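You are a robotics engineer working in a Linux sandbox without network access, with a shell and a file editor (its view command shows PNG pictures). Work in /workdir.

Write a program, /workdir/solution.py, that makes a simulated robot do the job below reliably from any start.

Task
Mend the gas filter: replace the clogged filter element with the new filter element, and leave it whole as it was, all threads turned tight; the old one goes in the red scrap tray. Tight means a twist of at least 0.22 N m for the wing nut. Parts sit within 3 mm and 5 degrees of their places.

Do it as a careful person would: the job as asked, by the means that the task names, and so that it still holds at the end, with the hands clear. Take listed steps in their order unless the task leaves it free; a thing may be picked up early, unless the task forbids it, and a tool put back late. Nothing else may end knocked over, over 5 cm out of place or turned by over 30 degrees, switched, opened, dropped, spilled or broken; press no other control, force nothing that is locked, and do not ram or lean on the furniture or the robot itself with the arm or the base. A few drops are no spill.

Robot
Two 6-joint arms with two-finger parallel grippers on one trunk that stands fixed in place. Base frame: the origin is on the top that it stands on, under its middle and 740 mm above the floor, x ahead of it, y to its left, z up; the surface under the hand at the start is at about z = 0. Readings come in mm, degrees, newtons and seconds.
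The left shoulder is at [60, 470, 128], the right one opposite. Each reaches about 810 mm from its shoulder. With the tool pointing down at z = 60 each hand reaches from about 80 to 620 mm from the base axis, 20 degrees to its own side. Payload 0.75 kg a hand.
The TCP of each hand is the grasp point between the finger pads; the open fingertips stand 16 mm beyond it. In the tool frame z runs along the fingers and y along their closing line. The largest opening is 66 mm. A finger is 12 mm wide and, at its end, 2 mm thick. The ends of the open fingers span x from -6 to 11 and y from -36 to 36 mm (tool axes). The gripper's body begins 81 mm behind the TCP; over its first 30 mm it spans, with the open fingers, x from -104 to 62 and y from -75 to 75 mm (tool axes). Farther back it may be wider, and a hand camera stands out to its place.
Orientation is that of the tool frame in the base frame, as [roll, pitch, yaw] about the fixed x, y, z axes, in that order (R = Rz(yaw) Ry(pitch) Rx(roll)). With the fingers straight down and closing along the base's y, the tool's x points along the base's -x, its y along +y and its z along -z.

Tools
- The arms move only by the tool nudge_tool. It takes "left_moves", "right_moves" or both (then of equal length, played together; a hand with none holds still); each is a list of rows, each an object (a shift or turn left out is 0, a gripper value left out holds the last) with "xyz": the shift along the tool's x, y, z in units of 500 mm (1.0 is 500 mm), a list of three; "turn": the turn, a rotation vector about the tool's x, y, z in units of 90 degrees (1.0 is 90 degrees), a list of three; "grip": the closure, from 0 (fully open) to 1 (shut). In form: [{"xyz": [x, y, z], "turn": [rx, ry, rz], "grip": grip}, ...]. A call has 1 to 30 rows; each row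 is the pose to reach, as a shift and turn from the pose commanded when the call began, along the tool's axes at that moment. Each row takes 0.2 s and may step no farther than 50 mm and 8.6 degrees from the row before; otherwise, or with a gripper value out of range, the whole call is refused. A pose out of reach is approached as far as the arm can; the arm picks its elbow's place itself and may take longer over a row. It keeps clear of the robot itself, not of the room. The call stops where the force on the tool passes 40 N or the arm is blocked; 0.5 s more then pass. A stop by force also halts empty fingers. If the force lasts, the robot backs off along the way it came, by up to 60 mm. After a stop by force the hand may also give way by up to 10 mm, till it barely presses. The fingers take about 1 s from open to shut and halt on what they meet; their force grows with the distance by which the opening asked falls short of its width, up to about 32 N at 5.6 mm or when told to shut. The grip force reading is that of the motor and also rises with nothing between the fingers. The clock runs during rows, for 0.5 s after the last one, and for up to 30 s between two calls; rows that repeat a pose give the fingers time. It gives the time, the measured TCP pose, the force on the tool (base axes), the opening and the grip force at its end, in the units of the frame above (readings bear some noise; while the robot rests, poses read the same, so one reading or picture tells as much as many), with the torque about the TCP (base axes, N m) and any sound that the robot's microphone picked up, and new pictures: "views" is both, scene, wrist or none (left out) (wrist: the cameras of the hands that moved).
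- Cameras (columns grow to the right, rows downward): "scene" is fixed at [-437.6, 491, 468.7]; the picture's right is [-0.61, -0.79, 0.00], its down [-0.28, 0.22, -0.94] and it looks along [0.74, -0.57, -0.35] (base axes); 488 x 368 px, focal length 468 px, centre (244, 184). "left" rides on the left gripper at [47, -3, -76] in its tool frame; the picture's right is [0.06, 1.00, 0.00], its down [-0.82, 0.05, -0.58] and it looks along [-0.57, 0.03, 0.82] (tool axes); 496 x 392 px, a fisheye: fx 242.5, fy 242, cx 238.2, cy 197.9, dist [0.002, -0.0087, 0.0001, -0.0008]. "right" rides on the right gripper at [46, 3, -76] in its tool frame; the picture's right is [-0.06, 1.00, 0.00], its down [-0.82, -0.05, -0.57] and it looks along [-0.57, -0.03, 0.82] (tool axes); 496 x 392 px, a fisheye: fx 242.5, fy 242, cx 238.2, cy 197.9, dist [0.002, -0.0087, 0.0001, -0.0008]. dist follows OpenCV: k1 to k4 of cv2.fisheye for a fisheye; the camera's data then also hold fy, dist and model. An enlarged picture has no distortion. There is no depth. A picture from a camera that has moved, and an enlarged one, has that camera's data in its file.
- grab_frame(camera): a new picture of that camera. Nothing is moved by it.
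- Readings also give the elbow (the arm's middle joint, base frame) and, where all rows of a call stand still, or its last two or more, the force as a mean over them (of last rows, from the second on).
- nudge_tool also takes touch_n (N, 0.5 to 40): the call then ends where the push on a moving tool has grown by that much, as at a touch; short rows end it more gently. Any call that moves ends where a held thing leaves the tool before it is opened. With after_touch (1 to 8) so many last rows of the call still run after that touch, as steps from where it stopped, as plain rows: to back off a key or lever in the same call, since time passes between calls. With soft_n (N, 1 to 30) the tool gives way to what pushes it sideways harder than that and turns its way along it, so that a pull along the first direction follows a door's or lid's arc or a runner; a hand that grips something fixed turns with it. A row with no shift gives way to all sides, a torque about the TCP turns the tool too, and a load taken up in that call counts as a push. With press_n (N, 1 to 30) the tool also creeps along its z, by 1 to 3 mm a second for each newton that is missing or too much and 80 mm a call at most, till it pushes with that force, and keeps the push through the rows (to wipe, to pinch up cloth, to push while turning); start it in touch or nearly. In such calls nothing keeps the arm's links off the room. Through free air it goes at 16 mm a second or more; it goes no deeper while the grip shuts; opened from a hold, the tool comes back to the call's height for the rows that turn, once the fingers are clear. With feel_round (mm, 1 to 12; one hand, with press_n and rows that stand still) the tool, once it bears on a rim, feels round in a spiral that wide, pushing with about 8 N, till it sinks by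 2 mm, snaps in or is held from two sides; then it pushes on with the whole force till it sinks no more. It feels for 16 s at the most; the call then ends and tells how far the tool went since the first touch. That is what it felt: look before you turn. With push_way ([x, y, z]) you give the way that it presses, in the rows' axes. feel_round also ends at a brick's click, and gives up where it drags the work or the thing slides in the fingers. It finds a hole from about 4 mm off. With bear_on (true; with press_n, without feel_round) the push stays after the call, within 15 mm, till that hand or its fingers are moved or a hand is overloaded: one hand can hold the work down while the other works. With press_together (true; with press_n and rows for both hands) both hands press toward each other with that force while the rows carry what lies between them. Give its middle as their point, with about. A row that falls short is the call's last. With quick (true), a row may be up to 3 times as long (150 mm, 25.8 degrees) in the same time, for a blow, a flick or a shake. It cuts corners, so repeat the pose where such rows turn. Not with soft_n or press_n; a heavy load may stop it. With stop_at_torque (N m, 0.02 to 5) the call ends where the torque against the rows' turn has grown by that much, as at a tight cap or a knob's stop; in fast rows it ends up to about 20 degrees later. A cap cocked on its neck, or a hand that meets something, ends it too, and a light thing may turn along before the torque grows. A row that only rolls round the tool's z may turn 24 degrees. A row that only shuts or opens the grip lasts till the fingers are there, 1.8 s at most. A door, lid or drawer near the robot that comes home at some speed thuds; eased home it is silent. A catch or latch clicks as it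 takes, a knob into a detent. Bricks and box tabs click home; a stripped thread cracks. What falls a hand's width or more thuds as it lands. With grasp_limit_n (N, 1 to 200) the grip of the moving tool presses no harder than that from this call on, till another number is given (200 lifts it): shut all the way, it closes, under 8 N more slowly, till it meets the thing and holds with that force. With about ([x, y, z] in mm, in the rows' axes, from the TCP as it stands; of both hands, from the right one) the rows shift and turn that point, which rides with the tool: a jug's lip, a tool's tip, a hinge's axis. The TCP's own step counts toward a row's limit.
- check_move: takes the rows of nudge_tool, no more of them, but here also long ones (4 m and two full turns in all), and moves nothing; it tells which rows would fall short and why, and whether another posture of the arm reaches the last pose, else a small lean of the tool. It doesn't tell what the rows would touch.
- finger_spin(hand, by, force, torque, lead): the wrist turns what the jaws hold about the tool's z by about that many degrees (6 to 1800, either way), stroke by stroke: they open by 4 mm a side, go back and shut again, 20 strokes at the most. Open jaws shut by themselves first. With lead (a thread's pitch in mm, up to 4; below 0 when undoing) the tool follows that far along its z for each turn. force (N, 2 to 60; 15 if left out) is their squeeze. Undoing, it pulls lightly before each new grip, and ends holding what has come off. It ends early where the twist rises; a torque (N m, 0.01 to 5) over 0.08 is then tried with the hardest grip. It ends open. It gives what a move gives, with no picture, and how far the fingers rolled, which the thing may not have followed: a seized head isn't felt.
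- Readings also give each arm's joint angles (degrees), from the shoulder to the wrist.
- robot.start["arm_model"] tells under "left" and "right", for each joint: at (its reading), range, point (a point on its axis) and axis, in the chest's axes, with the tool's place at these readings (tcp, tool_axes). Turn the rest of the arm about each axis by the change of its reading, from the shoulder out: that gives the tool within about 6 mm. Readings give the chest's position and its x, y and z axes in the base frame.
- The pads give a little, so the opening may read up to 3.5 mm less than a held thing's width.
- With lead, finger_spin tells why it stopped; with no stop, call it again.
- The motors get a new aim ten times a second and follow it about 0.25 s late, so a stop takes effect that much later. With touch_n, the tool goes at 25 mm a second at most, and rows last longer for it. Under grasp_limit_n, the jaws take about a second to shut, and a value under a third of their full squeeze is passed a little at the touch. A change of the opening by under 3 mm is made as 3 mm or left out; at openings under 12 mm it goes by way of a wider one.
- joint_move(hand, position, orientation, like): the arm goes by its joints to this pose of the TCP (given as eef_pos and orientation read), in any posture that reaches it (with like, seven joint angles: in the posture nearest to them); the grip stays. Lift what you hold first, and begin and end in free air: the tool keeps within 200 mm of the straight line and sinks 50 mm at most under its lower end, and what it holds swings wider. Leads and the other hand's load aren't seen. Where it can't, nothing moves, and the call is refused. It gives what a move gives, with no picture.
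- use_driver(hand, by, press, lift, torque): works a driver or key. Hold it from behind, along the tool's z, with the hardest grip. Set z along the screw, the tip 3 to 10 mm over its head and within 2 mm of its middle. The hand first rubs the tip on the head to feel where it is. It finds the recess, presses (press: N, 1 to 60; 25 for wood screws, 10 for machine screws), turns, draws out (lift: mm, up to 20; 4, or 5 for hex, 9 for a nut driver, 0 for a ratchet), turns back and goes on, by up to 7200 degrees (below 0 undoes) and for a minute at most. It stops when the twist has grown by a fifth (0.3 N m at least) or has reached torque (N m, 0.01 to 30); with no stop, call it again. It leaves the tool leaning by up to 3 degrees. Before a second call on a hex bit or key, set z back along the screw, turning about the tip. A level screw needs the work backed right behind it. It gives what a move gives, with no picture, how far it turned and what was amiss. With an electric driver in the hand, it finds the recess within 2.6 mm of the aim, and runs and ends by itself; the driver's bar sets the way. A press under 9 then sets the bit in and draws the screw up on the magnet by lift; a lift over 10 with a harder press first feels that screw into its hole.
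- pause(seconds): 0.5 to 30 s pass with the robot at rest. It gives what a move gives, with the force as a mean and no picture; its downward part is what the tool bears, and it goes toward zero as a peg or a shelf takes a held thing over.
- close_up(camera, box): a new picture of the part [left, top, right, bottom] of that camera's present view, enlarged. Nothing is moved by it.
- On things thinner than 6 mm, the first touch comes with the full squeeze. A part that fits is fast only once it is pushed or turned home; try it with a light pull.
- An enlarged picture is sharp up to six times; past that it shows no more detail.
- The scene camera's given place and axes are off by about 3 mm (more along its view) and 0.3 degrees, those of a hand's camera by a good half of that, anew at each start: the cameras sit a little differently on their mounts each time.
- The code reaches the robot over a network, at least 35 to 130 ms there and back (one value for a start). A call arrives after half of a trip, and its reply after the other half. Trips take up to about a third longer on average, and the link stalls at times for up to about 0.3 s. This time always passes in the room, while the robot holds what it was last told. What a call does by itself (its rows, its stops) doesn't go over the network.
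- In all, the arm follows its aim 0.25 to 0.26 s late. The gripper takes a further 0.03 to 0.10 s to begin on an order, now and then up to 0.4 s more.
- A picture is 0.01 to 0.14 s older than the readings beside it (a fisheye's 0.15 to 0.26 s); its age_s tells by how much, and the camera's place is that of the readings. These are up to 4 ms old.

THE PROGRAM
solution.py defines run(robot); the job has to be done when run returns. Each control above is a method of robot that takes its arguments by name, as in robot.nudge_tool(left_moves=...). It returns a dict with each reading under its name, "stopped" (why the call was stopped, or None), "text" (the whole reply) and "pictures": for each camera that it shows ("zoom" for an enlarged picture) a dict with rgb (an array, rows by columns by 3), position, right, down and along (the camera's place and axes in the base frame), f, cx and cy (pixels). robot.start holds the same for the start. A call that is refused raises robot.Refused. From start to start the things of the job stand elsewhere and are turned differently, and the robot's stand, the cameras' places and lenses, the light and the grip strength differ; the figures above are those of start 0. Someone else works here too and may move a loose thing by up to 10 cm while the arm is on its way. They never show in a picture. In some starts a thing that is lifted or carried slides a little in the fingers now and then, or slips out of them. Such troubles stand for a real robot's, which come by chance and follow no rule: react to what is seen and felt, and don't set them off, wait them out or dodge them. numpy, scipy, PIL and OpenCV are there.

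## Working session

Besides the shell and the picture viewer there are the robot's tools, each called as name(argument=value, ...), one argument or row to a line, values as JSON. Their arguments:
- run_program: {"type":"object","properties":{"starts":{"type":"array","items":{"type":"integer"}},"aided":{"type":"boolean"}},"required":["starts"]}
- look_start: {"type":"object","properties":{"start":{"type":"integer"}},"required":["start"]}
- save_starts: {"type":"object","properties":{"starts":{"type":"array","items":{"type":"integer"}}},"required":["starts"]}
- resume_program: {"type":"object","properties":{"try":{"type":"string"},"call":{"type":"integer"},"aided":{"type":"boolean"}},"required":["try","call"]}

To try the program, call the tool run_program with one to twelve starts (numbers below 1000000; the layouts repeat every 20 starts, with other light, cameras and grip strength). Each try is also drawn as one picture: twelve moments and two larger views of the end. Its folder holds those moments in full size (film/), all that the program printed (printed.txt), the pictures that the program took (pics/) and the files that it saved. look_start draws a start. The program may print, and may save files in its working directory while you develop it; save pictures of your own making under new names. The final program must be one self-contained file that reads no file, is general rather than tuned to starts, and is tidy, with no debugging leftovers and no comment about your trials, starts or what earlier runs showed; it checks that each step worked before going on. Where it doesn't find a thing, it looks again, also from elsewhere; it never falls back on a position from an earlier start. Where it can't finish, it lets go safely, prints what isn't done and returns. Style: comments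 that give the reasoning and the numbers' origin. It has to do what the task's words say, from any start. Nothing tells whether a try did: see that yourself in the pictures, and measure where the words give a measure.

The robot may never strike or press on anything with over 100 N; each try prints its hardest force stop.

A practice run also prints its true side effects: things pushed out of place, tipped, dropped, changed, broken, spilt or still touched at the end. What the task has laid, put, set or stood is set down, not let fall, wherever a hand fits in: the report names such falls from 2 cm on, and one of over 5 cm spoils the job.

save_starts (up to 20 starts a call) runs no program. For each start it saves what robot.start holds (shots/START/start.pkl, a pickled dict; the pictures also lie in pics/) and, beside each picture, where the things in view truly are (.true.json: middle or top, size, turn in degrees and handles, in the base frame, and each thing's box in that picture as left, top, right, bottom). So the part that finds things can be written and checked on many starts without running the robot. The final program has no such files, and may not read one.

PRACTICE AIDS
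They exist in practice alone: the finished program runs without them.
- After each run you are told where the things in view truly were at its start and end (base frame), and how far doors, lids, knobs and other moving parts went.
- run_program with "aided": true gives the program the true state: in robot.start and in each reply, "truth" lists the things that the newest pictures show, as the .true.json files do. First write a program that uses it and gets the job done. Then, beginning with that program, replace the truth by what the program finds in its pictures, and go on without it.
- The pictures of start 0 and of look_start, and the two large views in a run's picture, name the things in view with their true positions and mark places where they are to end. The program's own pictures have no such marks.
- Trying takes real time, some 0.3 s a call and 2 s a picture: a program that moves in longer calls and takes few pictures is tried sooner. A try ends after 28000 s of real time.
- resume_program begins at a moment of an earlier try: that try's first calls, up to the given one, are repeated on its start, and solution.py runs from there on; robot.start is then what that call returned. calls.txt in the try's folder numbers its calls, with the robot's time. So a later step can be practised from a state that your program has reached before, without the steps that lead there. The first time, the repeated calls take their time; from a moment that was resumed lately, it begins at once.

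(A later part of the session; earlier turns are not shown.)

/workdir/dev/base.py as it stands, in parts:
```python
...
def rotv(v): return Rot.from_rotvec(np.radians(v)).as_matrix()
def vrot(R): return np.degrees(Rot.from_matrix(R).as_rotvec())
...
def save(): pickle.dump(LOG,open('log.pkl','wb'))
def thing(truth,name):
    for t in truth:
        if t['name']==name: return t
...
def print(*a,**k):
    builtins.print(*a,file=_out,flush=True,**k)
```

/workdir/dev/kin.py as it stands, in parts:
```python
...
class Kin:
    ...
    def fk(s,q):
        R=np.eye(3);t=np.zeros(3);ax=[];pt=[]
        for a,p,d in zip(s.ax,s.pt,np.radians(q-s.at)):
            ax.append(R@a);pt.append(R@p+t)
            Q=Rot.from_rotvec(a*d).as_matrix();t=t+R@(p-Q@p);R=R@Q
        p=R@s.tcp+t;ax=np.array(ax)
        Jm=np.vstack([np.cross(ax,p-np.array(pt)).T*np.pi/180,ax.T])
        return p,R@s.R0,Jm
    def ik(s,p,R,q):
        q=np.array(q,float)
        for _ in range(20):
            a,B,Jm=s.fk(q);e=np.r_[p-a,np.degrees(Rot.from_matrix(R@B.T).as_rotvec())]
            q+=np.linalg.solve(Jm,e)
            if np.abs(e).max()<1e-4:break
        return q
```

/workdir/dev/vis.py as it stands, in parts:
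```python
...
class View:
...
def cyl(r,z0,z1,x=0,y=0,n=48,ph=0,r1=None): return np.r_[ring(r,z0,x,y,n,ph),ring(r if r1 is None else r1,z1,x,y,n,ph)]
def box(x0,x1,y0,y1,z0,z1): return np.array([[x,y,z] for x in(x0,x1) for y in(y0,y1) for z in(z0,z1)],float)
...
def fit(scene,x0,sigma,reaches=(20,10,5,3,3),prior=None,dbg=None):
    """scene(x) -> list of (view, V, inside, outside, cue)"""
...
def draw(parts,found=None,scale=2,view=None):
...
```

run_program(
  starts=[0,5,13,16,19,12],
  aided=true,
)

```text
start 0: the program ran to its end; ended at 90 s after 121 calls; force stops 0; side effects: none; picture: runs/006_start0/film.png
truly, at the start (base frame, mm): new filter element middle [367.0, -25.0, 16.0], turned 37.0 degrees; filter bowl middle [270.0, -60.0, 77.0], turned -90.0 degrees; red fibre washer middle [270.0, -60.0, 101.0], turned -90.0 degrees; wing nut middle [270.0, -60.0, 112.0], turned -90.0 degrees; scrap top [159.0, 147.0, 4.0], turned -82.0 degrees; red scrap tray middle [159.0, 147.0, 15.0], turned -82.0 degrees; washer stand middle [330.0, -300.0, 13.0], turned -90.0 degrees; leaflet middle [546.0, 30.0, 133.0], turned -78.0 degrees
truly, at the end (base frame, mm): new filter element middle [367.0, -25.0, 16.0], turned 37.0 degrees; filter bowl middle [270.0, -60.0, 77.0], turned -90.0 degrees; red fibre washer middle [270.0, -60.0, 101.0], turned -90.0 degrees; wing nut middle [270.0, -60.0, 112.0], turned -90.0 degrees; scrap top [159.0, 147.0, 4.0], turned -82.0 degrees; washer stand middle [330.0, -300.0, 13.0], turned -90.0 degrees; leaflet middle [546.0, 30.0, 133.0], turned -78.0 degrees; red scrap tray middle [159.0, 147.0, 15.0], turned -82.0 degrees

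start 5: the program ran to its end; ended at 103 s after 134 calls; force stops 0; side effects: none; picture: runs/006_start5/film.png
truly, at the start (base frame, mm): new filter element middle [89.0, -261.0, 16.0], turned 122.0 degrees; filter bowl middle [220.0, -60.0, 77.0], turned -90.0 degrees; red fibre washer middle [220.0, -60.0, 101.0], turned -90.0 degrees; wing nut middle [220.0, -60.0, 112.0], turned -90.0 degrees; scrap top [121.0, 240.0, 4.0], turned -107.0 degrees; leaflet middle [470.0, 65.0, 133.0], turned -96.0 degrees; washer stand middle [280.0, -300.0, 13.0], turned -90.0 degrees; red scrap tray middle [121.0, 240.0, 15.0], turned -107.0 degrees
truly, at the end (base frame, mm): new filter element middle [89.0, -261.0, 16.0], turned 122.0 degrees; filter bowl middle [220.0, -60.0, 77.0], turned -90.0 degrees; red fibre washer middle [220.0, -60.0, 101.0], turned -90.0 degrees; wing nut middle [220.0, -60.0, 112.0], turned -90.0 degrees; scrap top [121.0, 240.0, 4.0], turned -107.0 degrees; washer stand middle [280.0, -300.0, 13.0], turned -90.0 degrees; red scrap tray middle [121.0, 240.0, 15.0], turned -107.0 degrees; leaflet middle [470.0, 65.0, 133.0], turned -96.0 degrees; pipe tee middle [611.0, 500.0, 24.0], turned -65.0 degrees

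start 13: the program ran to its end; ended at 96 s after 130 calls; force stops 0; side effects: none; picture: runs/006_start13/film.png
truly, at the start (base frame, mm): new filter element middle [366.0, -23.0, 16.0], turned -163.0 degrees; filter bowl middle [270.0, -60.0, 77.0], turned -90.0 degrees; red fibre washer middle [270.0, -60.0, 101.0], turned -90.0 degrees; wing nut middle [270.0, -60.0, 112.0], turned -90.0 degrees; scrap top [212.0, 194.0, 4.0], turned -123.0 degrees; red scrap tray middle [212.0, 194.0, 15.0], turned -123.0 degrees; leaflet middle [538.0, -78.0, 133.0], turned -92.0 degrees; washer stand middle [330.0, -300.0, 13.0], turned -90.0 degrees
truly, at the end (base frame, mm): new filter element middle [366.0, -23.0, 16.0], turned -163.0 degrees; filter bowl middle [270.0, -60.0, 77.0], turned -90.0 degrees; red fibre washer middle [270.0, -60.0, 101.0], turned -90.0 degrees; wing nut middle [270.0, -60.0, 112.0], turned -90.0 degrees; scrap top [212.0, 194.0, 4.0], turned -123.0 degrees; washer stand middle [330.0, -300.0, 13.0], turned -90.0 degrees; leaflet middle [538.0, -78.0, 133.0], turned -92.0 degrees; red scrap tray middle [212.0, 194.0, 15.0], turned -123.0 degrees; pipe tee middle [661.0, 500.0, 24.0], turned -65.0 degrees

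start 16: the program ran to its end; ended at 94 s after 117 calls; force stops 0; side effects: none; picture: runs/006_start16/film.png
truly, at the start (base frame, mm): new filter element middle [224.0, -190.0, 16.0], turned -145.0 degrees; filter bowl middle [270.0, -60.0, 77.0], turned -90.0 degrees; red fibre washer middle [270.0, -60.0, 101.0], turned -90.0 degrees; wing nut middle [270.0, -60.0, 112.0], turned -90.0 degrees; scrap top [169.0, 193.0, 4.0], turned -117.0 degrees; washer stand middle [330.0, -300.0, 13.0], turned -90.0 degrees; red scrap tray middle [169.0, 193.0, 15.0], turned -117.0 degrees; leaflet middle [521.0, -48.0, 133.0], turned -99.0 degrees
truly, at the end (base frame, mm): new filter element middle [170.0, -120.0, 16.0], turned -143.0 degrees; filter bowl middle [270.0, -60.0, 77.0], turned -90.0 degrees; red fibre washer middle [270.0, -60.0, 101.0], turned -90.0 degrees; wing nut middle [270.0, -60.0, 112.0], turned -90.0 degrees; scrap top [169.0, 193.0, 4.0], turned -117.0 degrees; washer stand middle [330.0, -300.0, 13.0], turned -90.0 degrees; leaflet middle [521.0, -48.0, 133.0], turned -99.0 degrees; red scrap tray middle [169.0, 193.0, 15.0], turned -117.0 degrees

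start 19: the program ran to its end; ended at 76 s after 102 calls; force stops 0; side effects: none; picture: runs/006_start19/film.png
truly, at the start (base frame, mm): new filter element middle [211.0, -302.0, 16.0], turned 105.0 degrees; filter bowl middle [220.0, -160.0, 77.0], turned -90.0 degrees; red fibre washer middle [220.0, -160.0, 101.0], turned -90.0 degrees; wing nut middle [220.0, -160.0, 112.0], turned -90.0 degrees; scrap top [131.0, 130.0, 4.0], turned -118.0 degrees; washer stand middle [280.0, -400.0, 13.0], turned -90.0 degrees; pipe tee middle [611.0, 400.0, 24.0], turned -65.0 degrees; leaflet middle [533.0, -38.0, 133.0], turned -70.0 degrees
truly, at the end (base frame, mm): new filter element middle [211.0, -302.0, 16.0], turned 105.0 degrees; filter bowl middle [220.0, -160.0, 77.0], turned -90.0 degrees; red fibre washer middle [220.0, -160.0, 101.0], turned -90.0 degrees; wing nut middle [220.0, -160.0, 112.0], turned -90.0 degrees; scrap top [131.0, 130.0, 4.0], turned -118.0 degrees; washer stand middle [280.0, -400.0, 13.0], turned -90.0 degrees; pipe tee middle [611.0, 400.0, 24.0], turned -65.0 degrees; leaflet middle [533.0, -38.0, 133.0], turned -70.0 degrees

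start 12: the program ran to its end; ended at 81 s after 106 calls; force stops 0; side effects: none; picture: runs/006_start12/film.png
truly, at the start (base frame, mm): new filter element middle [264.0, -180.0, 16.0], turned 39.0 degrees; filter bowl middle [170.0, -160.0, 77.0], turned -90.0 degrees; red fibre washer middle [170.0, -160.0, 101.0], turned -90.0 degrees; wing nut middle [170.0, -160.0, 112.0], turned -90.0 degrees; scrap top [126.0, 131.0, 4.0], turned -76.0 degrees; leaflet middle [446.0, -144.0, 133.0], turned -103.0 degrees; washer stand middle [230.0, -400.0, 13.0], turned -90.0 degrees; pipe tee middle [561.0, 400.0, 24.0], turned -65.0 degrees
truly, at the end (base frame, mm): new filter element middle [264.0, -180.0, 16.0], turned 39.0 degrees; filter bowl middle [170.0, -160.0, 77.0], turned -90.0 degrees; red fibre washer middle [170.0, -160.0, 101.0], turned -90.0 degrees; wing nut middle [170.0, -160.0, 112.0], turned -90.0 degrees; scrap top [126.0, 131.0, 4.0], turned -76.0 degrees; washer stand middle [230.0, -400.0, 13.0], turned -90.0 degrees; leaflet middle [446.0, -144.0, 133.0], turned -103.0 degrees; pipe tee middle [561.0, 400.0, 24.0], turned -65.0 degrees
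```

```bash
cd /workdir; head -50 runs/006_start5/dbg.txt; cat > dev/a3.py <<'EOF'
import sys,copy;sys.path.insert(0,'/workdir/dev')
from tools import *;from vis import *;from kin import *
from scipy.optimize import least_squares
def model():
    M=[(box(-50,50,-75,125,0,4),'grey dark','teal','-teal')]
    M+=[(cyl(6.3,4,5.5,x,y,24),'yellow','grey dark','yellow') for x in(-37,37) for y in(-60,110.5)]
    M+=[(cyl(6.3,80,85.3,0,72.5,6,0),'yellow','green','red')]
    M+=[(cyl(11,100,102.5),'red','grey','red')]
    return M
def moved(v,x,p):
    w=copy.copy(v);Q=rotv(x[3:6]);w.R=Q@v.R0;w.pos=p+x[:3]+Q@(v.pos0-p);return w
ALL={}
for s in(0,5,13,16,19,12):
    L=pickle.load(open(f'runs/006_start{s}/log.pkl','rb'))
    c=np.array(thing(json.load(open(f'shots/{s}/pics/000_scene.true.json'))['things'],'filter bowl')['centre'])*[1,1,0]
    x0=np.zeros(6);print('start',s);ALL[s]=[]
    for e in L:
        if isinstance(e['tag'],str) or e['pic'].get('model'):continue
        v=View(e['pic'])
        def scene(x):
            w=moved(v,x,e['p']);return [(w,V+c,*r) for V,*r in model()]
        x,info=fit(scene,x0,[10]*3+[5]*3,(40,30,20,10,5,3,3))
        if e['tag']==0:x0=x
        print(e['tag'],x,info['n'],round(info['rms'],2),info['sd'].max().round(2))
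        ALL[s].append((e,v,x,info,c))
pickle.dump(ALL,open('/tmp/all.pkl','wb'))
EOF
python3 dev/a3.py > /tmp/o.txt; sed -n '18,68p' /tmp/o.txt
```

```text
    [-0.4  2.  -0.1] [-0.2 -0.   0. ] [0.15 0.6  0.25 0.18 0.18 0.1 ]
target [220. -60. 240.] 0 (0, 0)
    [-1.1 -0.5 -1.9] [-0.1 -0.2  0.1] [0.15 0.6  0.25 0.18 0.18 0.1 ]
    [ 0.4 -0.5 -0.2] [-0.3 -0.1 -0. ] [0.15 0.6  0.25 0.18 0.14 0.1 ]
    [ 1.4  0.4 -0.3] [-0.3 -0.1 -0. ] [0.15 0.6  0.25 0.18 0.14 0.1 ]
    [ 0.1 -0.1 -0.9] [0.1 0.3 0.1] [0.15 0.6  0.25 0.18 0.14 0.1 ]
target [220. -60. 160.] 0 (0, 0)
    [2.5 0.4 5.6] [ 0.6 -0.4  0. ] [0.15 0.6  0.25 0.18 0.14 0.1 ]
    [-0.9  0.  -2.9] [-0.2 -0.1 -0. ] [0.15 0.58 0.25 0.18 0.14 0.1 ]
    [-1.5 -1.  -1. ] [-0.5  0.2 -0.2] [0.15 0.58 0.26 0.18 0.08 0.1 ]
    [ 1.5 -0.5 -0.4] [ 0.   0.4 -0.2] [0.15 0.58 0.26 0.18 0.1  0.1 ]
    [-0.7  1.6 -0.5] [0.2 0.1 0.3] [0.14 0.58 0.26 0.18 0.1  0.1 ]
    [-0.5  0.2 -0.5] [ 0. -0. -0.] [0.14 0.58 0.26 0.18 0.1  0.1 ]
target [240. -60. 150.] 0 (0, 0)
    [ 0.8 -2.1  0.4] [-0.2  0.1 -0.1] [0.14 0.61 0.27 0.18 0.13 0.08]
    [-0.7  1.  -0.6] [-0.1 -0.   0. ] [0.14 0.61 0.27 0.18 0.13 0.08]
    [ 0.9  0.3 -0.8] [ 0.1 -0.1  0. ] [0.14 0.61 0.27 0.18 0.13 0.08]
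    [ 0.7 -0.2  1.3] [ 0.3 -0.2 -0.1] [0.14 0.61 0.27 0.18 0.13 0.08]
    [-0.9 -1.2  1.2] [-0.   0.  -0.1] [0.14 0.61 0.27 0.18 0.13 0.08]
    [-0.8 -0.6 -1.5] [-0.3  0.2 -0.1] [0.14 0.61 0.27 0.18 0.13 0.08]
    [-0.5  0.7 -1.8] [-0.2  0.1  0.4] [0.14 0.61 0.27 0.18 0.13 0.08]
    [ 0.1  0.8 -0.1] [0.1 0.  0.3] [0.14 0.61 0.27 0.18 0.13 0.13]
target [220. -60. 160.] 60 (0, 0)
    [-0.9 -0.7  0.1] [ 0.04 -0.14 -0.6 ] [0.14 0.61 0.27 0.18 0.13 0.13]
    [-0.7 -0.2  0.7] [ 0.17 -0.1   0.5 ] [0.14 0.61 0.31 0.18 0.13 0.13]
    [-0.1  1.5 -0.1] [-0.26  0.15 -0.2 ] [0.14 0.61 0.31 0.18 0.13 0.09]
    [ 0.4  0.6 -0.6] [ 0.17 -0.1  -0.2 ] [0.14 0.61 0.29 0.18 0.09 0.09]
    [0.4 0.5 0.1] [ 0.26 -0.15 -0.2 ] [0.14 0.61 0.29 0.18 0.14 0.09]
    [ 1.1 -1.6  0.4] [0.01 0.22 0.3 ] [0.14 0.61 0.29 0.18 0.14 0.09]
    [ 2.5 -2.7  1.1] [-0.42 -0.33 -0.2 ] [0.14 0.61 0.29 0.18 0.14 0.08]
    [-1.   0.7  1.2] [ 0.17 -0.1  -0.1 ] [0.14 0.61 0.29 0.18 0.14 0.08]
target [220. -60. 160.] 96.31791227546154 (0, 0)
    [-1.4  1.2  0.1] [ 0.27  0.33 -0.12] [0.14 0.61 0.29 0.18 0.14 0.08]
    [ 1.8 -0.1  0.1] [ 0.01 -0.1  -0.12] [0.14 0.61 0.29 0.17 0.14 0.08]
    [ 1.5 -0.6  0. ] [-0.19 -0.12  0.08] [0.14 0.61 0.29 0.17 0.14 0.08]
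    [ 0.3  0.  -0.4] [-0.09 -0.11  0.08] [0.14 0.61 0.29 0.17 0.14 0.08]
target [220. -60. 160.] 0 (0, 0)
    [-1.5  0.4 -0.2] [0.1 0.2 0.4] [0.14 0.61 0.29 0.17 0.14 0.08]
    [-0.4  0.1 -0.3] [ 0.  -0.1  0.1] [0.14 0.61 0.29 0.17 0.14 0.08]
target [220. -60. 160.] -60 (0, 0)
    [ 0.8 -1.4  0.5] [-0.31 -0.06 -0.1 ] [0.14 0.61 0.29 0.17 0.14 0.08]
    [0.  0.7 0.8] [ 0.31  0.06 -0.4 ] [0.14 0.61 0.29 0.17 0.11 0.08]
    [2.  0.4 0.8] [ 0.25 -0.43 -0.2 ] [0.14 0.61 0.29 0.17 0.11 0.08]
    [ 0.  -0.8  0.8] [-0.19  0.12  0.1 ] [0.14 0.61 0.29 0.16 0.11 0.08]
    [-0.1  0.7  0.7] [ 0.26  0.15 -0.  ] [0.14 0.61 0.29 0.16 0.1  0.08]
    [-0.1  0.7  0.5] [0.21 0.24 0.  ] [0.14 0.61 0.29 0.16 0.1  0.08]
    [-0.9  0.5  0.3] [ 0.01 -0.22  0.1 ] [0.14 0.61 0.29 0.16 0.1  0.08]
    [ 0.  -0.8 -2.2] [-0.05  0.09 -0.2 ] [0.14 0.61 0.29 0.16 0.1  0.08]
target [220. -60. 160.] 0 (0, 0)
    [-0.1 -1.3 -2.4] [-0.2  0.1 -0.3] [0.14 0.61 0.29 0.16 0.1  0.08]
start 5
0 [ 3.38 -6.22  0.31 -1.97 -0.6  -4.13] [269, 19, 17, 12, 7, 21, 36] 0.24 0.23
1 [ 3.4  -4.99  0.27 -1.93 -0.67 -3.75] [223, 16, 16, 11, 0, 20, 29] 0.22 0.15
2 [ 3.18 -5.5  -0.66 -2.15 -0.43 -3.73] [230, 16, 18, 10, 4, 22, 42] 0.26 0.14
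3 [ 4.63 -4.11  0.15 -1.88 -0.65 -3.76] [197, 24, 0, 15, 4, 20, 31] 0.26 0.2
4 [ 4.61 -2.92 -0.21 -1.86 -0.67 -3.75] [255, 24, 9, 24, 8, 14, 38] 0.21 0.15
5 [ 2.86 -5.19  0.22 -1.89 -0.56 -3.6 ] [221, 16, 17, 11, 0, 19, 29] 0.22 0.14
6 [ 1.47 -4.49  0.39 -1.95 -0.63 -3.66] [268, 11, 0, 8, 20, 30, 36] 0.29 0.15
7 [ 3.15 -5.49  0.27 -1.95 -0.66 -3.76] [224, 16, 17, 11, 0, 21, 29] 0.24 0.14
8 [ 3.46 -5.51  0.17 -2.01 -0.4  -3.78] [165, 11, 12, 6, 0, 26, 29] 0.33 0.31
9 [ 4.31 -4.57 -0.65 -2.12  0.97 -3.56] [212, 8, 0, 9, 7, 0, 0] 0.31 1.03
10 [ 4.59 -1.91 -0.75 -2.05  0.68 -3.1 ] [91, 0, 0, 5, 0, 0, 0] 0.18 1.31
11 [ 3.46 -3.27 -1.2  -1.77  0.52 -3.17] [191, 9, 0, 11, 0, 0, 0] 0.29 0.75
12 [ 4.17 -5.63  1.87 -2.07 -0.49 -3.63] [132, 12, 14, 0, 0, 25, 11] 0.34 0.44
13 [ 5.39 -4.06  2.44  0.04 -1.3  -4.19] [182, 13, 16, 8, 0, 22, 20] 0.29 0.32
14 [ 2.2  -4.62 -1.87 -1.88  0.57 -3.23] [197, 20, 12, 10, 0, 17, 27] 0.25 0.16
15 [ 3.29 -5.04  0.18 -1.91 -0.66 -3.77] [222, 16, 17, 11, 0, 19, 29] 0.23 0.15
start 13
0 [ 7.03 -2.24 -7.25 -3.51 -2.46 -3.1 ] [277, 15, 18, 11, 6, 16, 33] 0.41 0.27
1 [ 7.88 -4.74 -7.11 -3.62 -2.48 -2.32] [232, 16, 18, 10, 0, 24, 26] 0.4 0.14
2 [ 8.2  -3.48 -6.58 -3.4  -2.39 -2.25] [247, 16, 18, 9, 4, 34, 31] 0.38 0.14
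3 [ 7.28 -3.55 -7.33 -3.7  -2.36 -2.35] [196, 24, 0, 14, 3, 20, 23] 0.4 0.2
4 [ 6.38 -3.72 -7.56 -3.71 -2.33 -2.36] [242, 20, 8, 23, 7, 6, 29] 0.36 0.17
5 [ 7.78 -4.18 -7.12 -3.58 -2.47 -2.27] [230, 16, 17, 10, 0, 23, 26] 0.41 0.15
6 [ 8.7  -5.81 -6.8  -3.72 -2.74 -2.19] [264, 10, 0, 5, 20, 33, 35] 0.39 0.14
7 [ 8.05 -4.24 -7.3  -3.55 -2.44 -2.3 ] [233, 16, 17, 9, 0, 25, 27] 0.39 0.14
8 [ 7.91 -5.72 -5.27 -3.66 -1.92 -1.97] [171, 9, 13, 5, 0, 26, 22] 0.43 0.34
9 [ 6.55 -4.79 -4.75 -3.86  0.   -1.87] [196, 8, 0, 6, 6, 0, 0] 0.43 1.2
10 [ 5.48 -5.06 -4.55 -3.64 -0.1  -1.13] [91, 0, 0, 7, 0, 0, 0] 0.36 1.25
11 [ 6.88 -6.76 -5.96 -3.23 -1.35 -1.15] [151, 21, 0, 10, 0, 0, 0] 0.4 0.91
12 [ 9.4  -6.41 -4.77 -3.75 -1.97 -2.01] [140, 12, 15, 0, 0, 9, 0] 0.42 0.88
13 [10.19 -2.24 -3.77 -1.88 -3.35 -2.14] [176, 13, 17, 8, 0, 23, 15] 0.45 0.36
14 [ 6.34 -4.36 -9.84 -3.63 -1.35 -1.76] [198, 19, 12, 10, 0, 26, 25] 0.42 0.17
15 [ 7.91 -4.08 -7.11 -3.58 -2.48 -2.32] [233, 16, 18, 10, 0, 22, 26] 0.38 0.14
start 16
0 [ 0.45  0.17  0.41 -0.04 -0.6   0.27] [0, 0, 0, 6, 0, 0, 0] 0.4 9.08
1 [  1.22   1.73 -13.69   5.23  -1.09   0.19] [25, 0, 0, 2, 0, 4, 0] 0.18 6.88
2 [  2.08 -19.31  -3.35  14.38  10.76  -0.72] [85, 1, 2, 2, 0, 1, 1] 0.43 1.08
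3 [-0.21 -8.3   8.96  0.22  4.97  9.09] [6, 0, 0, 7, 0, 0, 3] 0.5 4.5
4 [-1.41  2.47  2.3  -1.53 -0.59 -0.28] [0, 0, 0, 6, 0, 0, 2] 0.35 8.61
5 [ -0.13  -2.62 -12.24   6.75  -0.99   0.26] [25, 0, 0, 2, 0, 3, 1] 0.21 2.47
6 [  0.45  -0.49 -10.88   5.58  -1.86  -0.82] [15, 0, 0, 1, 3, 1, 2] 0.56 1.56
7 [ -0.79  -3.55 -11.89   7.09  -1.51   0.33] [23, 0, 0, 2, 0, 4, 2] 0.3 3.18
8 [-13.1    4.74   6.14   8.58   6.11  -3.95] [76, 3, 7, 5, 0, 17, 18] 0.21 0.67
9 [-4.52  4.08  3.2   2.7   4.03 -3.02] [47, 0, 0, 0, 0, 0, 0] 0.1 9.69
10 [-5.21  5.19  4.31  8.85  3.45 -6.87] [62, 0, 0, 9, 0, 0, 0] 0.23 3.32
11 [-1.27 20.86 15.74 -4.35  7.7  -5.27] [132, 13, 0, 3, 0, 0, 25] 0.42 0.27
12 [-17.4    4.87   6.79   7.77   6.96  -4.09] [116, 9, 9, 7, 0, 0, 0] 0.24 2.2
13 [ 0.45 11.66 -6.12 -1.75  1.17  0.13] [28, 2, 0, 0, 4, 0, 0] 0.39 3.76
14 [-5.85  0.76 13.73  7.8   6.56 -4.02] [162, 19, 9, 0, 0, 20, 24] 0.26 0.23
15 [ 1.14 -2.84  4.9   2.73  3.43  1.08] [0, 0, 0, 5, 0, 4, 2] 0.45 3.01
```

```bash
cd /workdir; cat > dev/a3.py <<'EOF'
import sys,copy;sys.path.insert(0,'/workdir/dev')
from tools import *;from vis import *;from kin import *
from scipy.optimize import least_squares
def moved(v,x,p):
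    w=copy.copy(v);Q=rotv(x[3:6]);w.R=Q@v.R0;w.pos=p+x[:3]+Q@(v.pos0-p);return w
names='px py0 py1 pz bx by0 by1 br bz hy hz0 hz1 hr cr cz0 cz1 vx vy0 vy1 vz0 vz1 sx sy0 sy1 sz0 sz1 sr'.split()
g0=np.array([50,-75,125,4,37,-60,110.5,6.3,5.5,72.5,80,85.3,6.3,28.5,46,60,19,-32,98,20,46,17,55,89,46,80,3])
def rbox(x0,x1,y0,y1,z0,z1,r):
    d=np.array([[np.cos(a)*np.cos(b),np.sin(a)*np.cos(b),np.sin(b)] for a in np.radians([0,45,90]) for b in np.radians([0,45])]+[[0,0,1]])
    return np.concatenate([np.array([x-sx*r,y-sy*r,z-sz*r])+r*d*[sx,sy,sz] for x,sx in((x0,-1),(x1,1)) for y,sy in((y0,-1),(y1,1)) for z,sz in((z0,-1),(z1,1))])
def model(g=g0):
    px,py0,py1,pz,bx,by0,by1,br,bz,hy,hz0,hz1,hr,cr,cz0,cz1,vx,vy0,vy1,vz0,vz1,sx,sy0,sy1,sz0,sz1,sr=g
    M=[(box(-px,px,py0,py1,0,pz),'grey dark','teal','-teal')]
    M+=[(cyl(br,pz,bz,x,y,24),'yellow','grey dark','yellow') for x in(-bx,bx) for y in(by0,by1)]
    M+=[(cyl(hr,hz0,hz1,0,hy,6,0),'yellow','green','red')]
    M+=[(cyl(11,100,102.5),'red','grey','red')]
    M+=[(cyl(cr,cz0,cz1),'yellow','grey dark teal','yellow')]
    M+=[(box(-vx,vx,vy0,vy1,vz0,vz1),'yellow','grey dark teal','yellow')]
    M+=[(rbox(-sx,sx,sy0,sy1,sz0,sz1,sr),'green','grey dark','green')]
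    return M
if __name__=='__main__':
  ALL={}
  for s in(0,5,13,16,19,12):
    L=pickle.load(open(f'runs/006_start{s}/log.pkl','rb'))
    c=np.array(thing(json.load(open(f'shots/{s}/pics/000_scene.true.json'))['things'],'filter bowl')['centre'])*[1,1,0]
    x0=np.zeros(6) if s!=16 else np.array([-10,3,6,8.6,6.5,-3]);print('start',s);ALL[s]=[]
    for e in L:
        if isinstance(e['tag'],str) or (e['pic'].get('model') and s!=16) or (not e['pic'].get('model') and s==16):continue
        v=View(e['pic'])
        def scene(x):
            w=moved(v,x,e['p']);return [(w,V+c,*r) for V,*r in model()[:7]]
        x,info=fit(scene,x0,[10]*3+[5]*3,(30,20,10,5,3,3))
        if e['tag']==0:x0=x
        if s in(16,):print(e['tag'],x,info['n'],round(info['rms'],2),info['sd'].max().round(2))
        ALL[s].append((e,v,x,info,c))
  pickle.dump(ALL,open('/tmp/all.pkl','wb'))
  use=[a for s in(0,5,19,12) for a in ALL[s] if a[0]['tag'] in(1,4,6,8,11,13)]
  def scene(x):
    M=model(x[:len(g0)]);out=[]
    for k,u in enumerate(use):
        w=moved(u[1],x[len(g0)+6*k:][:6],u[0]['p']);out+=[(w,V+u[4],*r) for V,*r in M]
    return out
  x,info=fit(scene,np.r_[g0,np.concatenate([u[2] for u in use])],[.01,.01,.01,.5]+[3]*(len(g0)-4)+[10,10,10,5,5,5]*len(use),(6,4,3))
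  print(dict(zip(names,x[:len(g0)].round(2).tolist())),info['rms'],info['sd'][:len(g0)])
  S=scene(x)
  Image.fromarray(np.hstack([draw(S,info['found'],view=use[k][1]) for k in(1,4)])).save('/tmp/a.png')
EOF
time python3 dev/a3.py
```

```text
start 0
start 5
start 13
start 16
0 [-12.1   -0.75   8.47   7.58   7.37  -0.1 ] [102, 2, 1, 0, 0, 9, 8] 0.22 1.17
1 [-11.45   1.55   8.79   7.59   7.42  -2.76] [97, 7, 5, 4, 0, 9, 12] 0.24 0.45
2 [-10.22   0.76   8.75   7.84   7.25  -2.95] [112, 6, 5, 4, 1, 12, 18] 0.25 0.37
3 [-10.12   1.07   8.78   7.59   7.64  -2.78] [118, 8, 3, 6, 1, 10, 15] 0.27 0.43
4 [-10.15   1.48   8.4    7.62   7.63  -2.71] [89, 5, 3, 6, 3, 12, 17] 0.28 0.5
5 [-11.2    1.19   8.75   7.52   7.48  -2.84] [96, 7, 5, 4, 0, 8, 13] 0.23 0.45
6 [-11.61   1.47   8.87   7.58   7.47  -2.73] [131, 5, 4, 5, 2, 14, 18] 0.24 0.4
7 [-11.33   1.02   8.99   7.55   7.52  -3.  ] [94, 7, 5, 4, 0, 6, 13] 0.22 0.45
8 [-13.02   4.55   6.18   8.65   6.    -3.92] [83, 4, 3, 4, 0, 10, 10] 0.2 0.68
9 [-7.79  8.4   4.46 10.25  2.96 -4.05] [75, 4, 1, 3, 0, 2, 8] 0.16 1.64
10 [-5.77  4.19  5.4   8.75  3.39 -6.87] [39, 0, 0, 5, 0, 0, 0] 0.19 2.59
11 [-8.01  3.53  6.98  8.3   4.75 -6.61] [96, 8, 5, 4, 0, 0, 11] 0.24 0.44
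12 [-16.33   5.72   7.5    7.52   7.2   -4.02] [69, 3, 2, 4, 0, 0, 0] 0.17 3.84
13 [-16.79  -5.85  -1.73   4.44   9.12  -3.01] [85, 6, 4, 4, 0, 0, 11] 0.3 0.89
14 [-5.85  0.47 14.    7.84  6.53 -4.03] [93, 6, 4, 0, 0, 10, 13] 0.24 0.48
15 [-10.81   1.52  10.65   7.57   7.49  -2.82] [96, 6, 5, 4, 0, 9, 13] 0.24 0.45
start 19
start 12
{'px': 50.01, 'py0': -75.0, 'py1': 125.0, 'pz': 4.47, 'bx': 37.09, 'by0': -60.06, 'by1': 110.39, 'br': 6.35, 'bz': 6.25, 'hy': 72.3, 'hz0': 79.89, 'hz1': 85.08, 'hr': 6.31, 'cr': 28.8, 'cz0': 44.63, 'cz1': 60.56, 'vx': 19.49, 'vy0': -30.69, 'vy1': 97.35, 'vz0': 20.82, 'vz1': 45.81, 'sx': 16.86, 'sy0': 55.67, 'sy1': 89.19, 'sz0': 46.0, 'sz1': 79.49, 'sr': 3.37} 0.27924166542215256 [0.01 0.01 0.01 0.14 0.03 0.04 0.06 0.03 0.27 0.07 0.13 0.13 0.03 0.03 0.15 0.15 0.03 0.09 0.35 0.11 0.15 0.05 0.14 0.1  3.   0.21 0.17]
real	0m18.134s
user	0m18.368s
sys	0m0.596s
```

View /tmp/a.png

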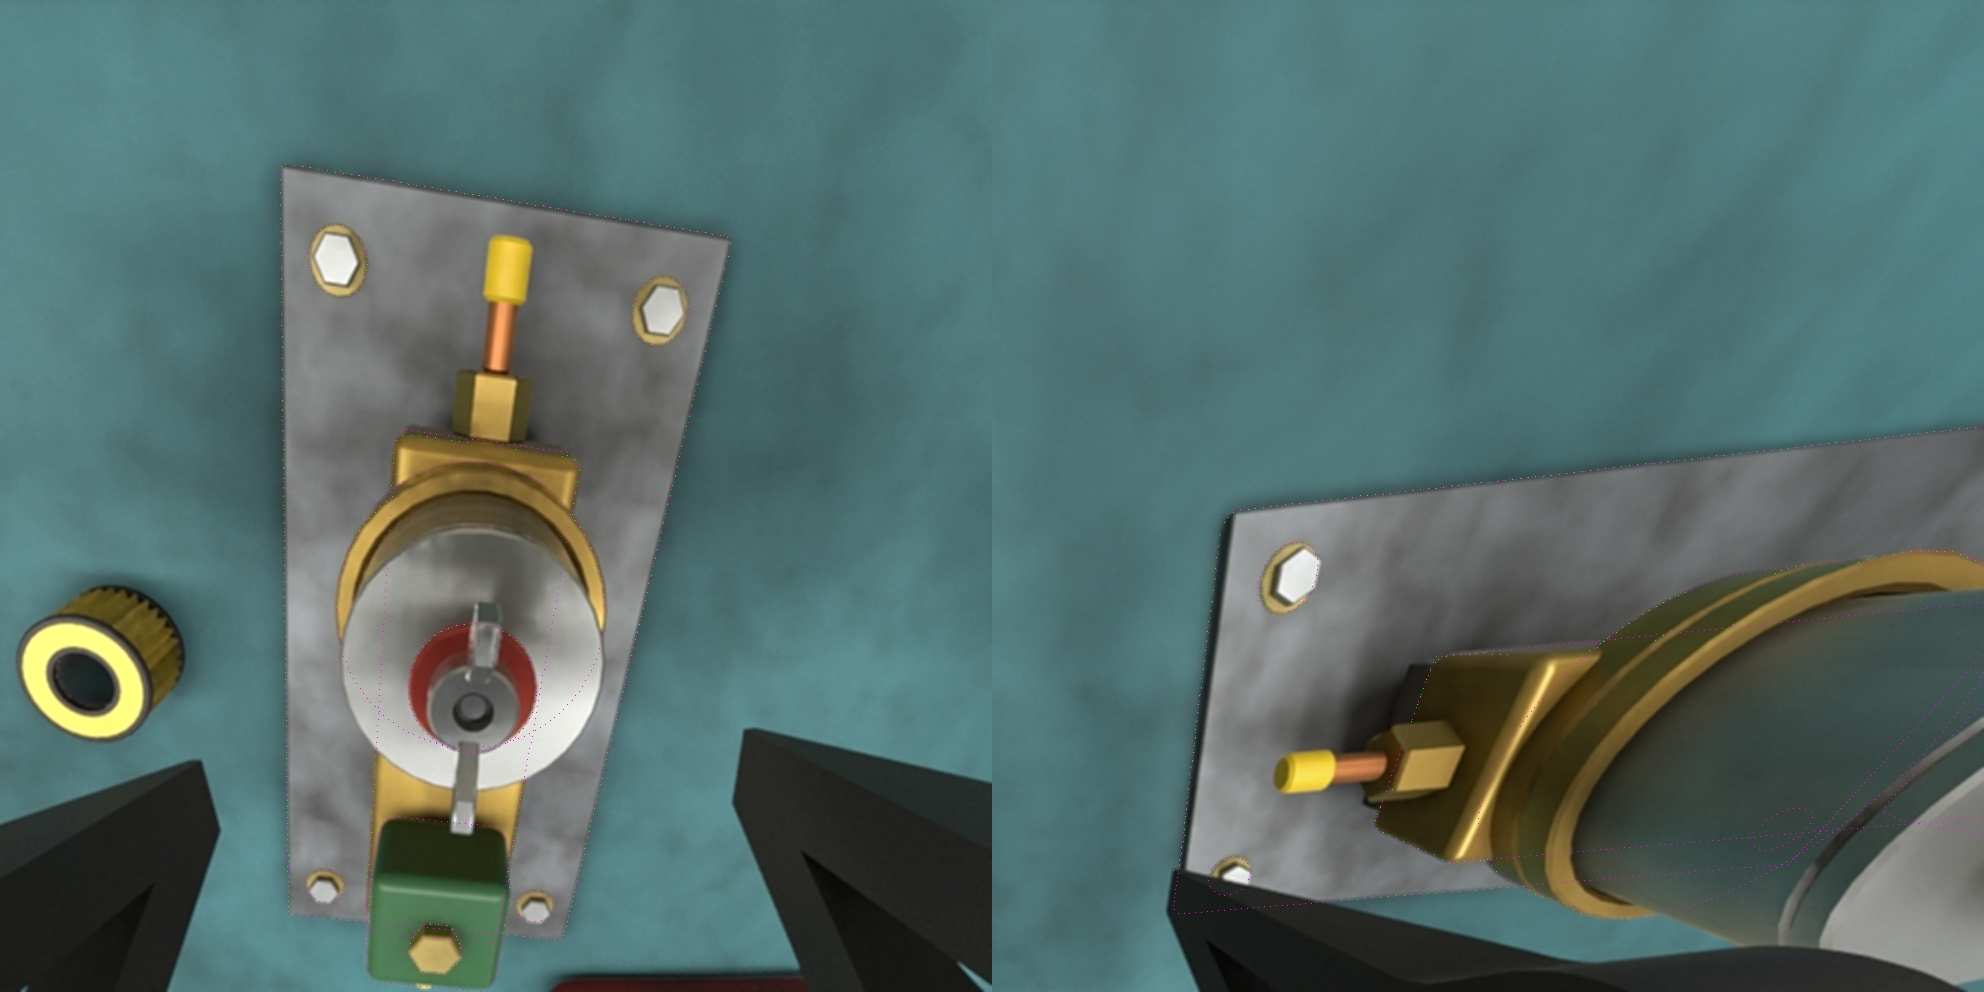

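```bash
cd /workdir; cat > dev/a4.py <<'EOF'
import sys,copy;sys.path.insert(0,'/workdir/dev')
from a3 import *
ALL=pickle.load(open('/tmp/all.pkl','rb'))
M=model(np.array([50,-75,125,4.4,37.1,-60.05,110.4,6.35,6.2,72.3,79.9,85.1,6.3,28.8,45,60.5,19.5,-30.7,97.5,20.8,45.8,16.9,55.6,89.2,46,79.5,3.4]))
for s,obs in ALL.items():
    st=pickle.load(open(f'shots/{s}/start.pkl','rb'));K=Kin(st,'right')
    O=[]
    for e,v,x0,info,c in obs:
        def scene(x):
            w=moved(v,x,e['p']);return [(w,V+c,*r) for V,*r in M]
        x,info=fit(scene,x0,[30]*3+[15]*3,(8,5,3,3))
        w=moved(v,x,e['p'])
        q=e['q'];p,R,_=K.fk(q)
        # readings at picture time: camera place
        O.append((e['tag'],q,v.pos0,v.R0,x,info['H'],p,R,info['sd'].max()))
    mp=np.mean([R.T@(cp-p) for _,q,cp,cR,x,H,p,R,_ in O],0);mR=Rot.from_matrix([R.T@cR for _,q,cp,cR,x,H,p,R,_ in O]).mean().as_matrix()
    def res(th,raw=False):
        out=[]
        for tag,q,cp,cR,x,H,p0,R0,sd in O:
            q=K.ik(cp-cR@mR.T@mp,cR@mR.T,q)
            p,R,Jm=K.fk(q)
            reach=np.hypot(p[0]-60,p[1]+470)/400-1
            p,R,_=K.fk(q+th[:6]+np.r_[0,th[12:14]*reach,0,0,0])
            P=p+R@(mp+th[6:9])+th[14:17];C=rotv(th[17:20])@R@rotv(th[9:12])@mR
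            Q=C@cR.T;xp=np.r_[P-p0-Q@(cp-p0),vrot(Q)]
            cov=np.linalg.inv(H)*0.5+np.diag([.3,.3,.3,.07,.07,.1])**2
            out.append(xp-x if raw else np.linalg.solve(np.linalg.cholesky(cov),xp-x))
        if raw:return np.array(out)
        return np.r_[np.concatenate(out),th/np.array([5]*6+[2]*3+[.2]*3+[1,1]+[1,1,1]+[.1]*3)]
    r=least_squares(res,np.zeros(20),loss='soft_l1')
    print(s,'dq',r.x[:6],'mount',r.x[6:12],'sag',r.x[12:14],'base',r.x[14:],'cost',r.cost)
    if s in(5,13,16):
      for o,e in zip(O,res(r.x,True)):print('   ',o[0],e,o[-1].round(2))
EOF
time python3 dev/a4.py
```

```text
0 dq [-0.05 -0.04 -0.26  0.07  0.29  1.56] mount [ 1.42 -0.53  2.04 -0.05  0.06  0.01] sag [-0.34  0.14] base [ 0.07 -0.57 -1.84  0.22  0.16  0.03] cost 42.22312467215259
5 dq [ 0.39  0.26 -0.88 -1.37  2.25  4.27] mount [-0.44 -1.63  1.03  0.02 -0.01  0.02] sag [-0.43  0.15] base [ 2.83  0.78 -1.35  0.07  0.13  0.  ] cost 35.31565778688987
    0 [-0.48  0.09 -0.2   0.04  0.    0.04] 0.19
    1 [-0.13 -0.28 -0.1   0.01  0.04  0.02] 0.13
    2 [-0.21  0.21  0.81  0.22 -0.11  0.  ] 0.12
    3 [-0.06  0.09  0.11 -0.04  0.02 -0.01] 0.18
    4 [-0.1   0.02  0.54 -0.04 -0.01 -0.01] 0.14
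    5 [ 0.4  -0.06 -0.04 -0.02 -0.07 -0.15] 0.13
    6 [-0.08 -0.22 -0.17  0.03 -0.02 -0.05] 0.1
    7 [ 0.06  0.2  -0.06  0.04  0.03  0.02] 0.13
    8 [ 0.12  0.8   0.29 -0.13  0.07  0.18] 0.27
    9 [-0.47 -0.41  0.41  0.04 -0.06  0.  ] 0.56
    10 [ 0.06 -0.27 -0.03  0.07 -0.1  -0.08] 0.89
    11 [ 0.2  -0.72  0.38 -0.1  -0.26 -0.06] 0.49
    12 [ 0.01  0.93 -1.3  -0.   -0.17  0.04] 0.49
    13 [ 0.25  0.14 -0.34 -0.09  0.08  0.04] 0.3
    14 [ 0.22  0.22 -0.01 -0.06  0.07 -0.02] 0.14
    15 [-0.01 -0.24  0.    0.02  0.03  0.02] 0.13
13 dq [ 1.11  0.88  0.28 -2.98  1.61  3.62] mount [-0.71  0.31 -0.55 -0.17 -0.08  0.  ] sag [ 0.4  -0.53] base [ 7.33  1.11  0.18 -0.   -0.87 -0.06] cost 66.31704468780971
    0 [ 1.07 -1.1   0.05  0.11 -0.11 -0.03] 0.22
    1 [ 0.16  0.5   0.09  0.03 -0.    0.01] 0.13
    2 [-0.48 -0.31 -0.57 -0.36  0.08 -0.01] 0.11
    3 [-0.11 -0.08  0.03  0.06  0.02  0.02] 0.19
    4 [ 0.19 -0.17 -0.27  0.01  0.07  0.01] 0.15
    5 [ 0.26 -0.08  0.02  0.01  0.02 -0.03] 0.13
    6 [-0.86  0.46 -0.62  0.03  0.1  -0.08] 0.11
    7 [ 0.02  0.07  0.31 -0.04 -0.02 -0.02] 0.13
    8 [ 0.14  0.18  0.37 -0.18  0.11  0.05] 0.3
    9 [ 0.4  -0.82 -0.62  0.12 -0.14  0.03] 0.69
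    10 [-1.81  0.08 -0.   -0.07 -0.44  0.04] 1.28
    11 [-1.61 -0.1  -0.81  0.17 -0.26 -0.09] 0.64
    12 [-0.12  0.05  1.65 -0.12 -0.27  0.08] 0.78
    13 [-0.28  0.11  1.33  0.04  0.01 -0.15] 0.33
    14 [ 0.04  0.08  0.23 -0.03  0.09  0.04] 0.15
    15 [ 0.18 -0.16  0.06  0.01  0.03  0.  ] 0.13
16 dq [-3.01 -1.24  0.81 10.16 -2.48 -1.43] mount [ 0.49 -0.85 -0.45 -0.11 -0.04  0.  ] sag [-0.15  0.2 ] base [-4.21 -8.33 -0.17  0.02  0.12 -0.01] cost 46.33580993348411
    0 [0.13 0.48 0.26 0.01 0.01 0.21] 1.05
    1 [ 0.17 -0.43  0.08 -0.    0.08  0.08] 0.42
    2 [-0.17  0.42  0.31  0.   -0.1   0.09] 0.34
    3 [-0.19  0.1  -0.05 -0.07 -0.02 -0.02] 0.42
    4 [ 0.03  0.13  0.36 -0.13 -0.01  0.  ] 0.43
    5 [ 0.1  -0.1   0.05  0.08  0.05  0.15] 0.42
    6 [-0.11  0.24  0.03 -0.03 -0.09  0.02] 0.35
    7 [ 0.16  0.08 -0.12  0.05  0.01  0.3 ] 0.42
    8 [-0.14  0.29  0.74 -0.2   0.06 -0.17] 0.62
    9 [-1.99  0.98  1.43 -0.34 -0.2  -0.16] 1.65
    10 [-0.68 -0.01  1.97 -0.3  -0.48 -0.21] 2.48
    11 [ 0.08 -0.08 -0.1  -0.31 -0.03 -0.18] 0.45
    12 [-0.28 -0.55 -2.83  0.39 -0.38 -0.17] 3.61
    13 [ 1.94 -1.06 -1.74  0.28  0.34  0.03] 0.82
    14 [-0.05 -0.    0.09 -0.04  0.01 -0.04] 0.45
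    15 [-0.12 -0.58 -1.75  0.03  0.    0.05] 0.42
19 dq [ 0.92 -0.14  0.43 -2.37 -1.67 -1.61] mount [ 2.32  0.69  0.24 -0.1  -0.17 -0.01] sag [ 0.1  -0.08] base [-2.18  1.06 -0.15  0.09  0.01  0.01] cost 34.170443722021766
12 dq [-0.38 -0.18 -0.11  1.19  1.75  1.82] mount [-1.45  0.85  3.53  0.01  0.23 -0.  ] sag [-0.2   0.02] base [ 4.78 -1.72 -1.05 -0.    0.29  0.05] cost 43.66374778865766
real	0m41.622s
user	0m41.342s
sys	0m0.440s
```

```bash
cd /workdir; python3 - <<'EOF'
import sys;sys.path.insert(0,'dev')
from tools import *
L=pickle.load(open('runs/006_start19/log.pkl','rb'))
F=[e for e in L if isinstance(e['tag'],str)]
print([(e['tag'],e['w']) for e in F]);print({k:v for k,v in F[1]['pic'].items() if k!='rgb'})
g=lambda a:(255*(a/255.)**0.6).astype(np.uint8)
top=np.hstack([g(e['pic']['rgb']) for e in F[::2]]);bot=np.hstack([g(e['pic']['rgb']) for e in F[1::2]])
Image.fromarray(np.vstack([top,bot])).save('/tmp/a.png')
EOF
```

```text
[('f0.0', 66.0), ('f0.0', 66.0), ('f0.5', 32.8), ('f0.5', 32.8), ('f0.8', 12.8), ('f0.8', 12.8)]
{'position': array([ 193.1, -286.6,  327.5]), 'right': array([0.07, 1.  , 0.  ]), 'down': array([ 0.82, -0.05,  0.58]), 'along': array([ 0.57, -0.04, -0.82]), 'f': 545.2, 'cx': 242.8, 'cy': 268.6, 'age_s': 0.209}
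```

View /tmp/a.png

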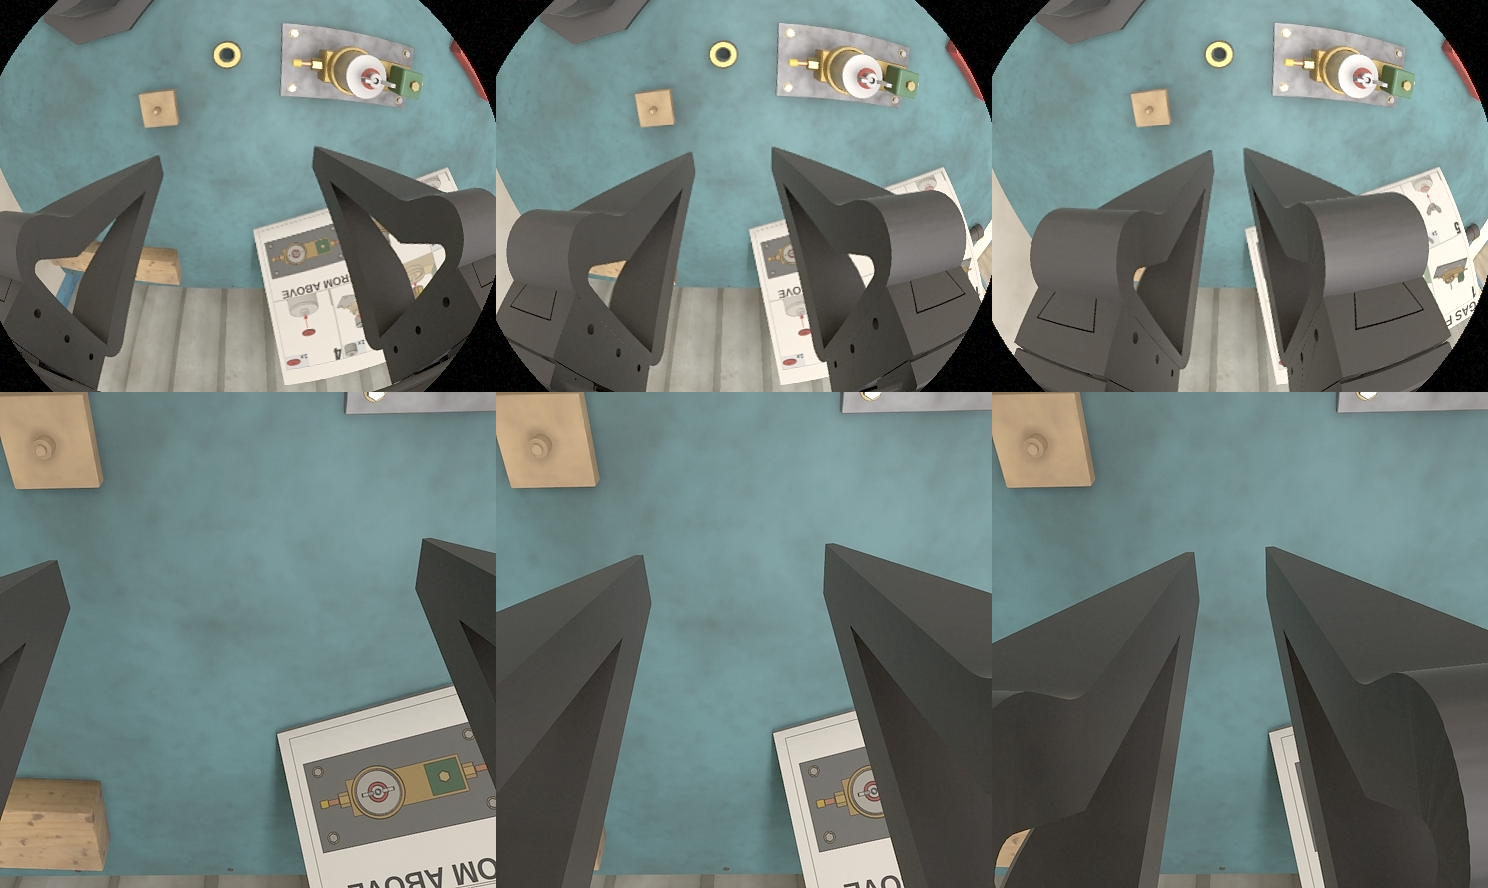

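```bash
cd /workdir; cat > dev/a5.py <<'EOF'
import sys,copy;sys.path.insert(0,'/workdir/dev')
from a3 import *
V0=[]
for s in(0,5,13,16,19,12):
    L=pickle.load(open(f'runs/006_start{s}/log.pkl','rb'))
    F=[e for e in L if isinstance(e['tag'],str)][1::2]
    mp=np.mean([e['R'].T@(e['pic']['position']-e['p']) for e in L],0)
    mR=Rot.from_matrix([e['R'].T@View(e['pic']).R for e in L]).mean().as_matrix()
    print(s,mp,vrot(mR),[e['w'] for e in F])
    for e in F:
        v=View(e['pic']);v.pos0=mp;v.R0=mR;V0.append((s,v,e['w']))
names='xa xb zt t xa2 xb2 t2 dy'.split()
g0=np.array([5,-5,16,1.5,13,-10,12,0.])
def finger(g,w,sg):
    xa,xb,zt,t,xa2,xb2,t2,dy=g;y=w/2+dy
    return np.array([[x,sg*(y+d),z] for z,xs,ds in((zt,(xa,xb),(0,t)),(-6,(xa2,xb2),(0,t2))) for x in xs for d in ds])
def scene(x):
    out=[]
    for k,(s,v,w) in enumerate(V0):
        u=moved(v,np.r_[x[8+3*(k//3):][:3],0,0,0],np.zeros(3))
        out+=[(u,finger(x[:8],w,sg),'grey dark','teal','-teal') for sg in(-1,1)]
    return out
x,info=fit(scene,np.r_[g0,np.zeros(18)],[4,4,.01,1,8,8,8,2]+[1.7]*18,(25,15,10,5,3,3))
print(dict(zip(names,x[:8].round(2).tolist())),info['rms'],info['n']);print(x[8:].reshape(-1,3),info['sd'])
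S=scene(x)
Image.fromarray(np.hstack([draw(S,info['found'],view=V0[k][1])[200:800] for k in(12,13)])).save('/tmp/a.png')
EOF
python3 dev/a5.py
```

```text
0 [ 46.42   3.3  -76.46] [-26.82 -28.55  90.18] [66.0, 33.0, 13.0]
5 [ 45.85   2.93 -76.51] [-26.88 -28.51  90.11] [66.0, 33.0, 12.9]
13 [ 46.76   3.22 -76.4 ] [-26.94 -28.66  90.12] [65.9, 33.0, 13.0]
16 [ 46.94   2.76 -76.25] [-26.82 -28.47  90.25] [66.0, 32.8, 12.8]
19 [ 46.55   3.44 -76.5 ] [-26.78 -28.5   90.26] [66.0, 32.8, 12.8]
12 [ 45.83   2.85 -76.56] [-26.98 -28.53  90.17] [66.0, 33.0, 12.9]
{'xa': 8.11, 'xb': -1.86, 'zt': 16.0, 't': 1.56, 'xa2': 12.26, 'xb2': -5.83, 't2': 11.98, 'dy': 0.0} 0.4525319802963389 [53, 45, 49, 49, 45, 42, 54, 24, 49, 51, 42, 43, 47, 37, 44, 46, 44, 41, 39, 44, 44, 47, 40, 42, 51, 56, 46, 46, 42, 40, 51, 28, 53, 50, 46, 44]
[[ 0.91 -0.95  3.14]
 [-0.32 -1.77  0.88]
 [-1.78 -0.1   0.92]
 [-0.72 -1.06 -0.05]
 [ 1.45 -0.07  0.48]
 [-0.83  0.49  4.52]] [0.67 0.67 0.01 0.1  0.68 0.67 0.34 0.02 0.67 0.02 0.11 0.67 0.02 0.12 0.67 0.02 0.12 0.67 0.02 0.13 0.67 0.02 0.12 0.67 0.02 0.11]
```

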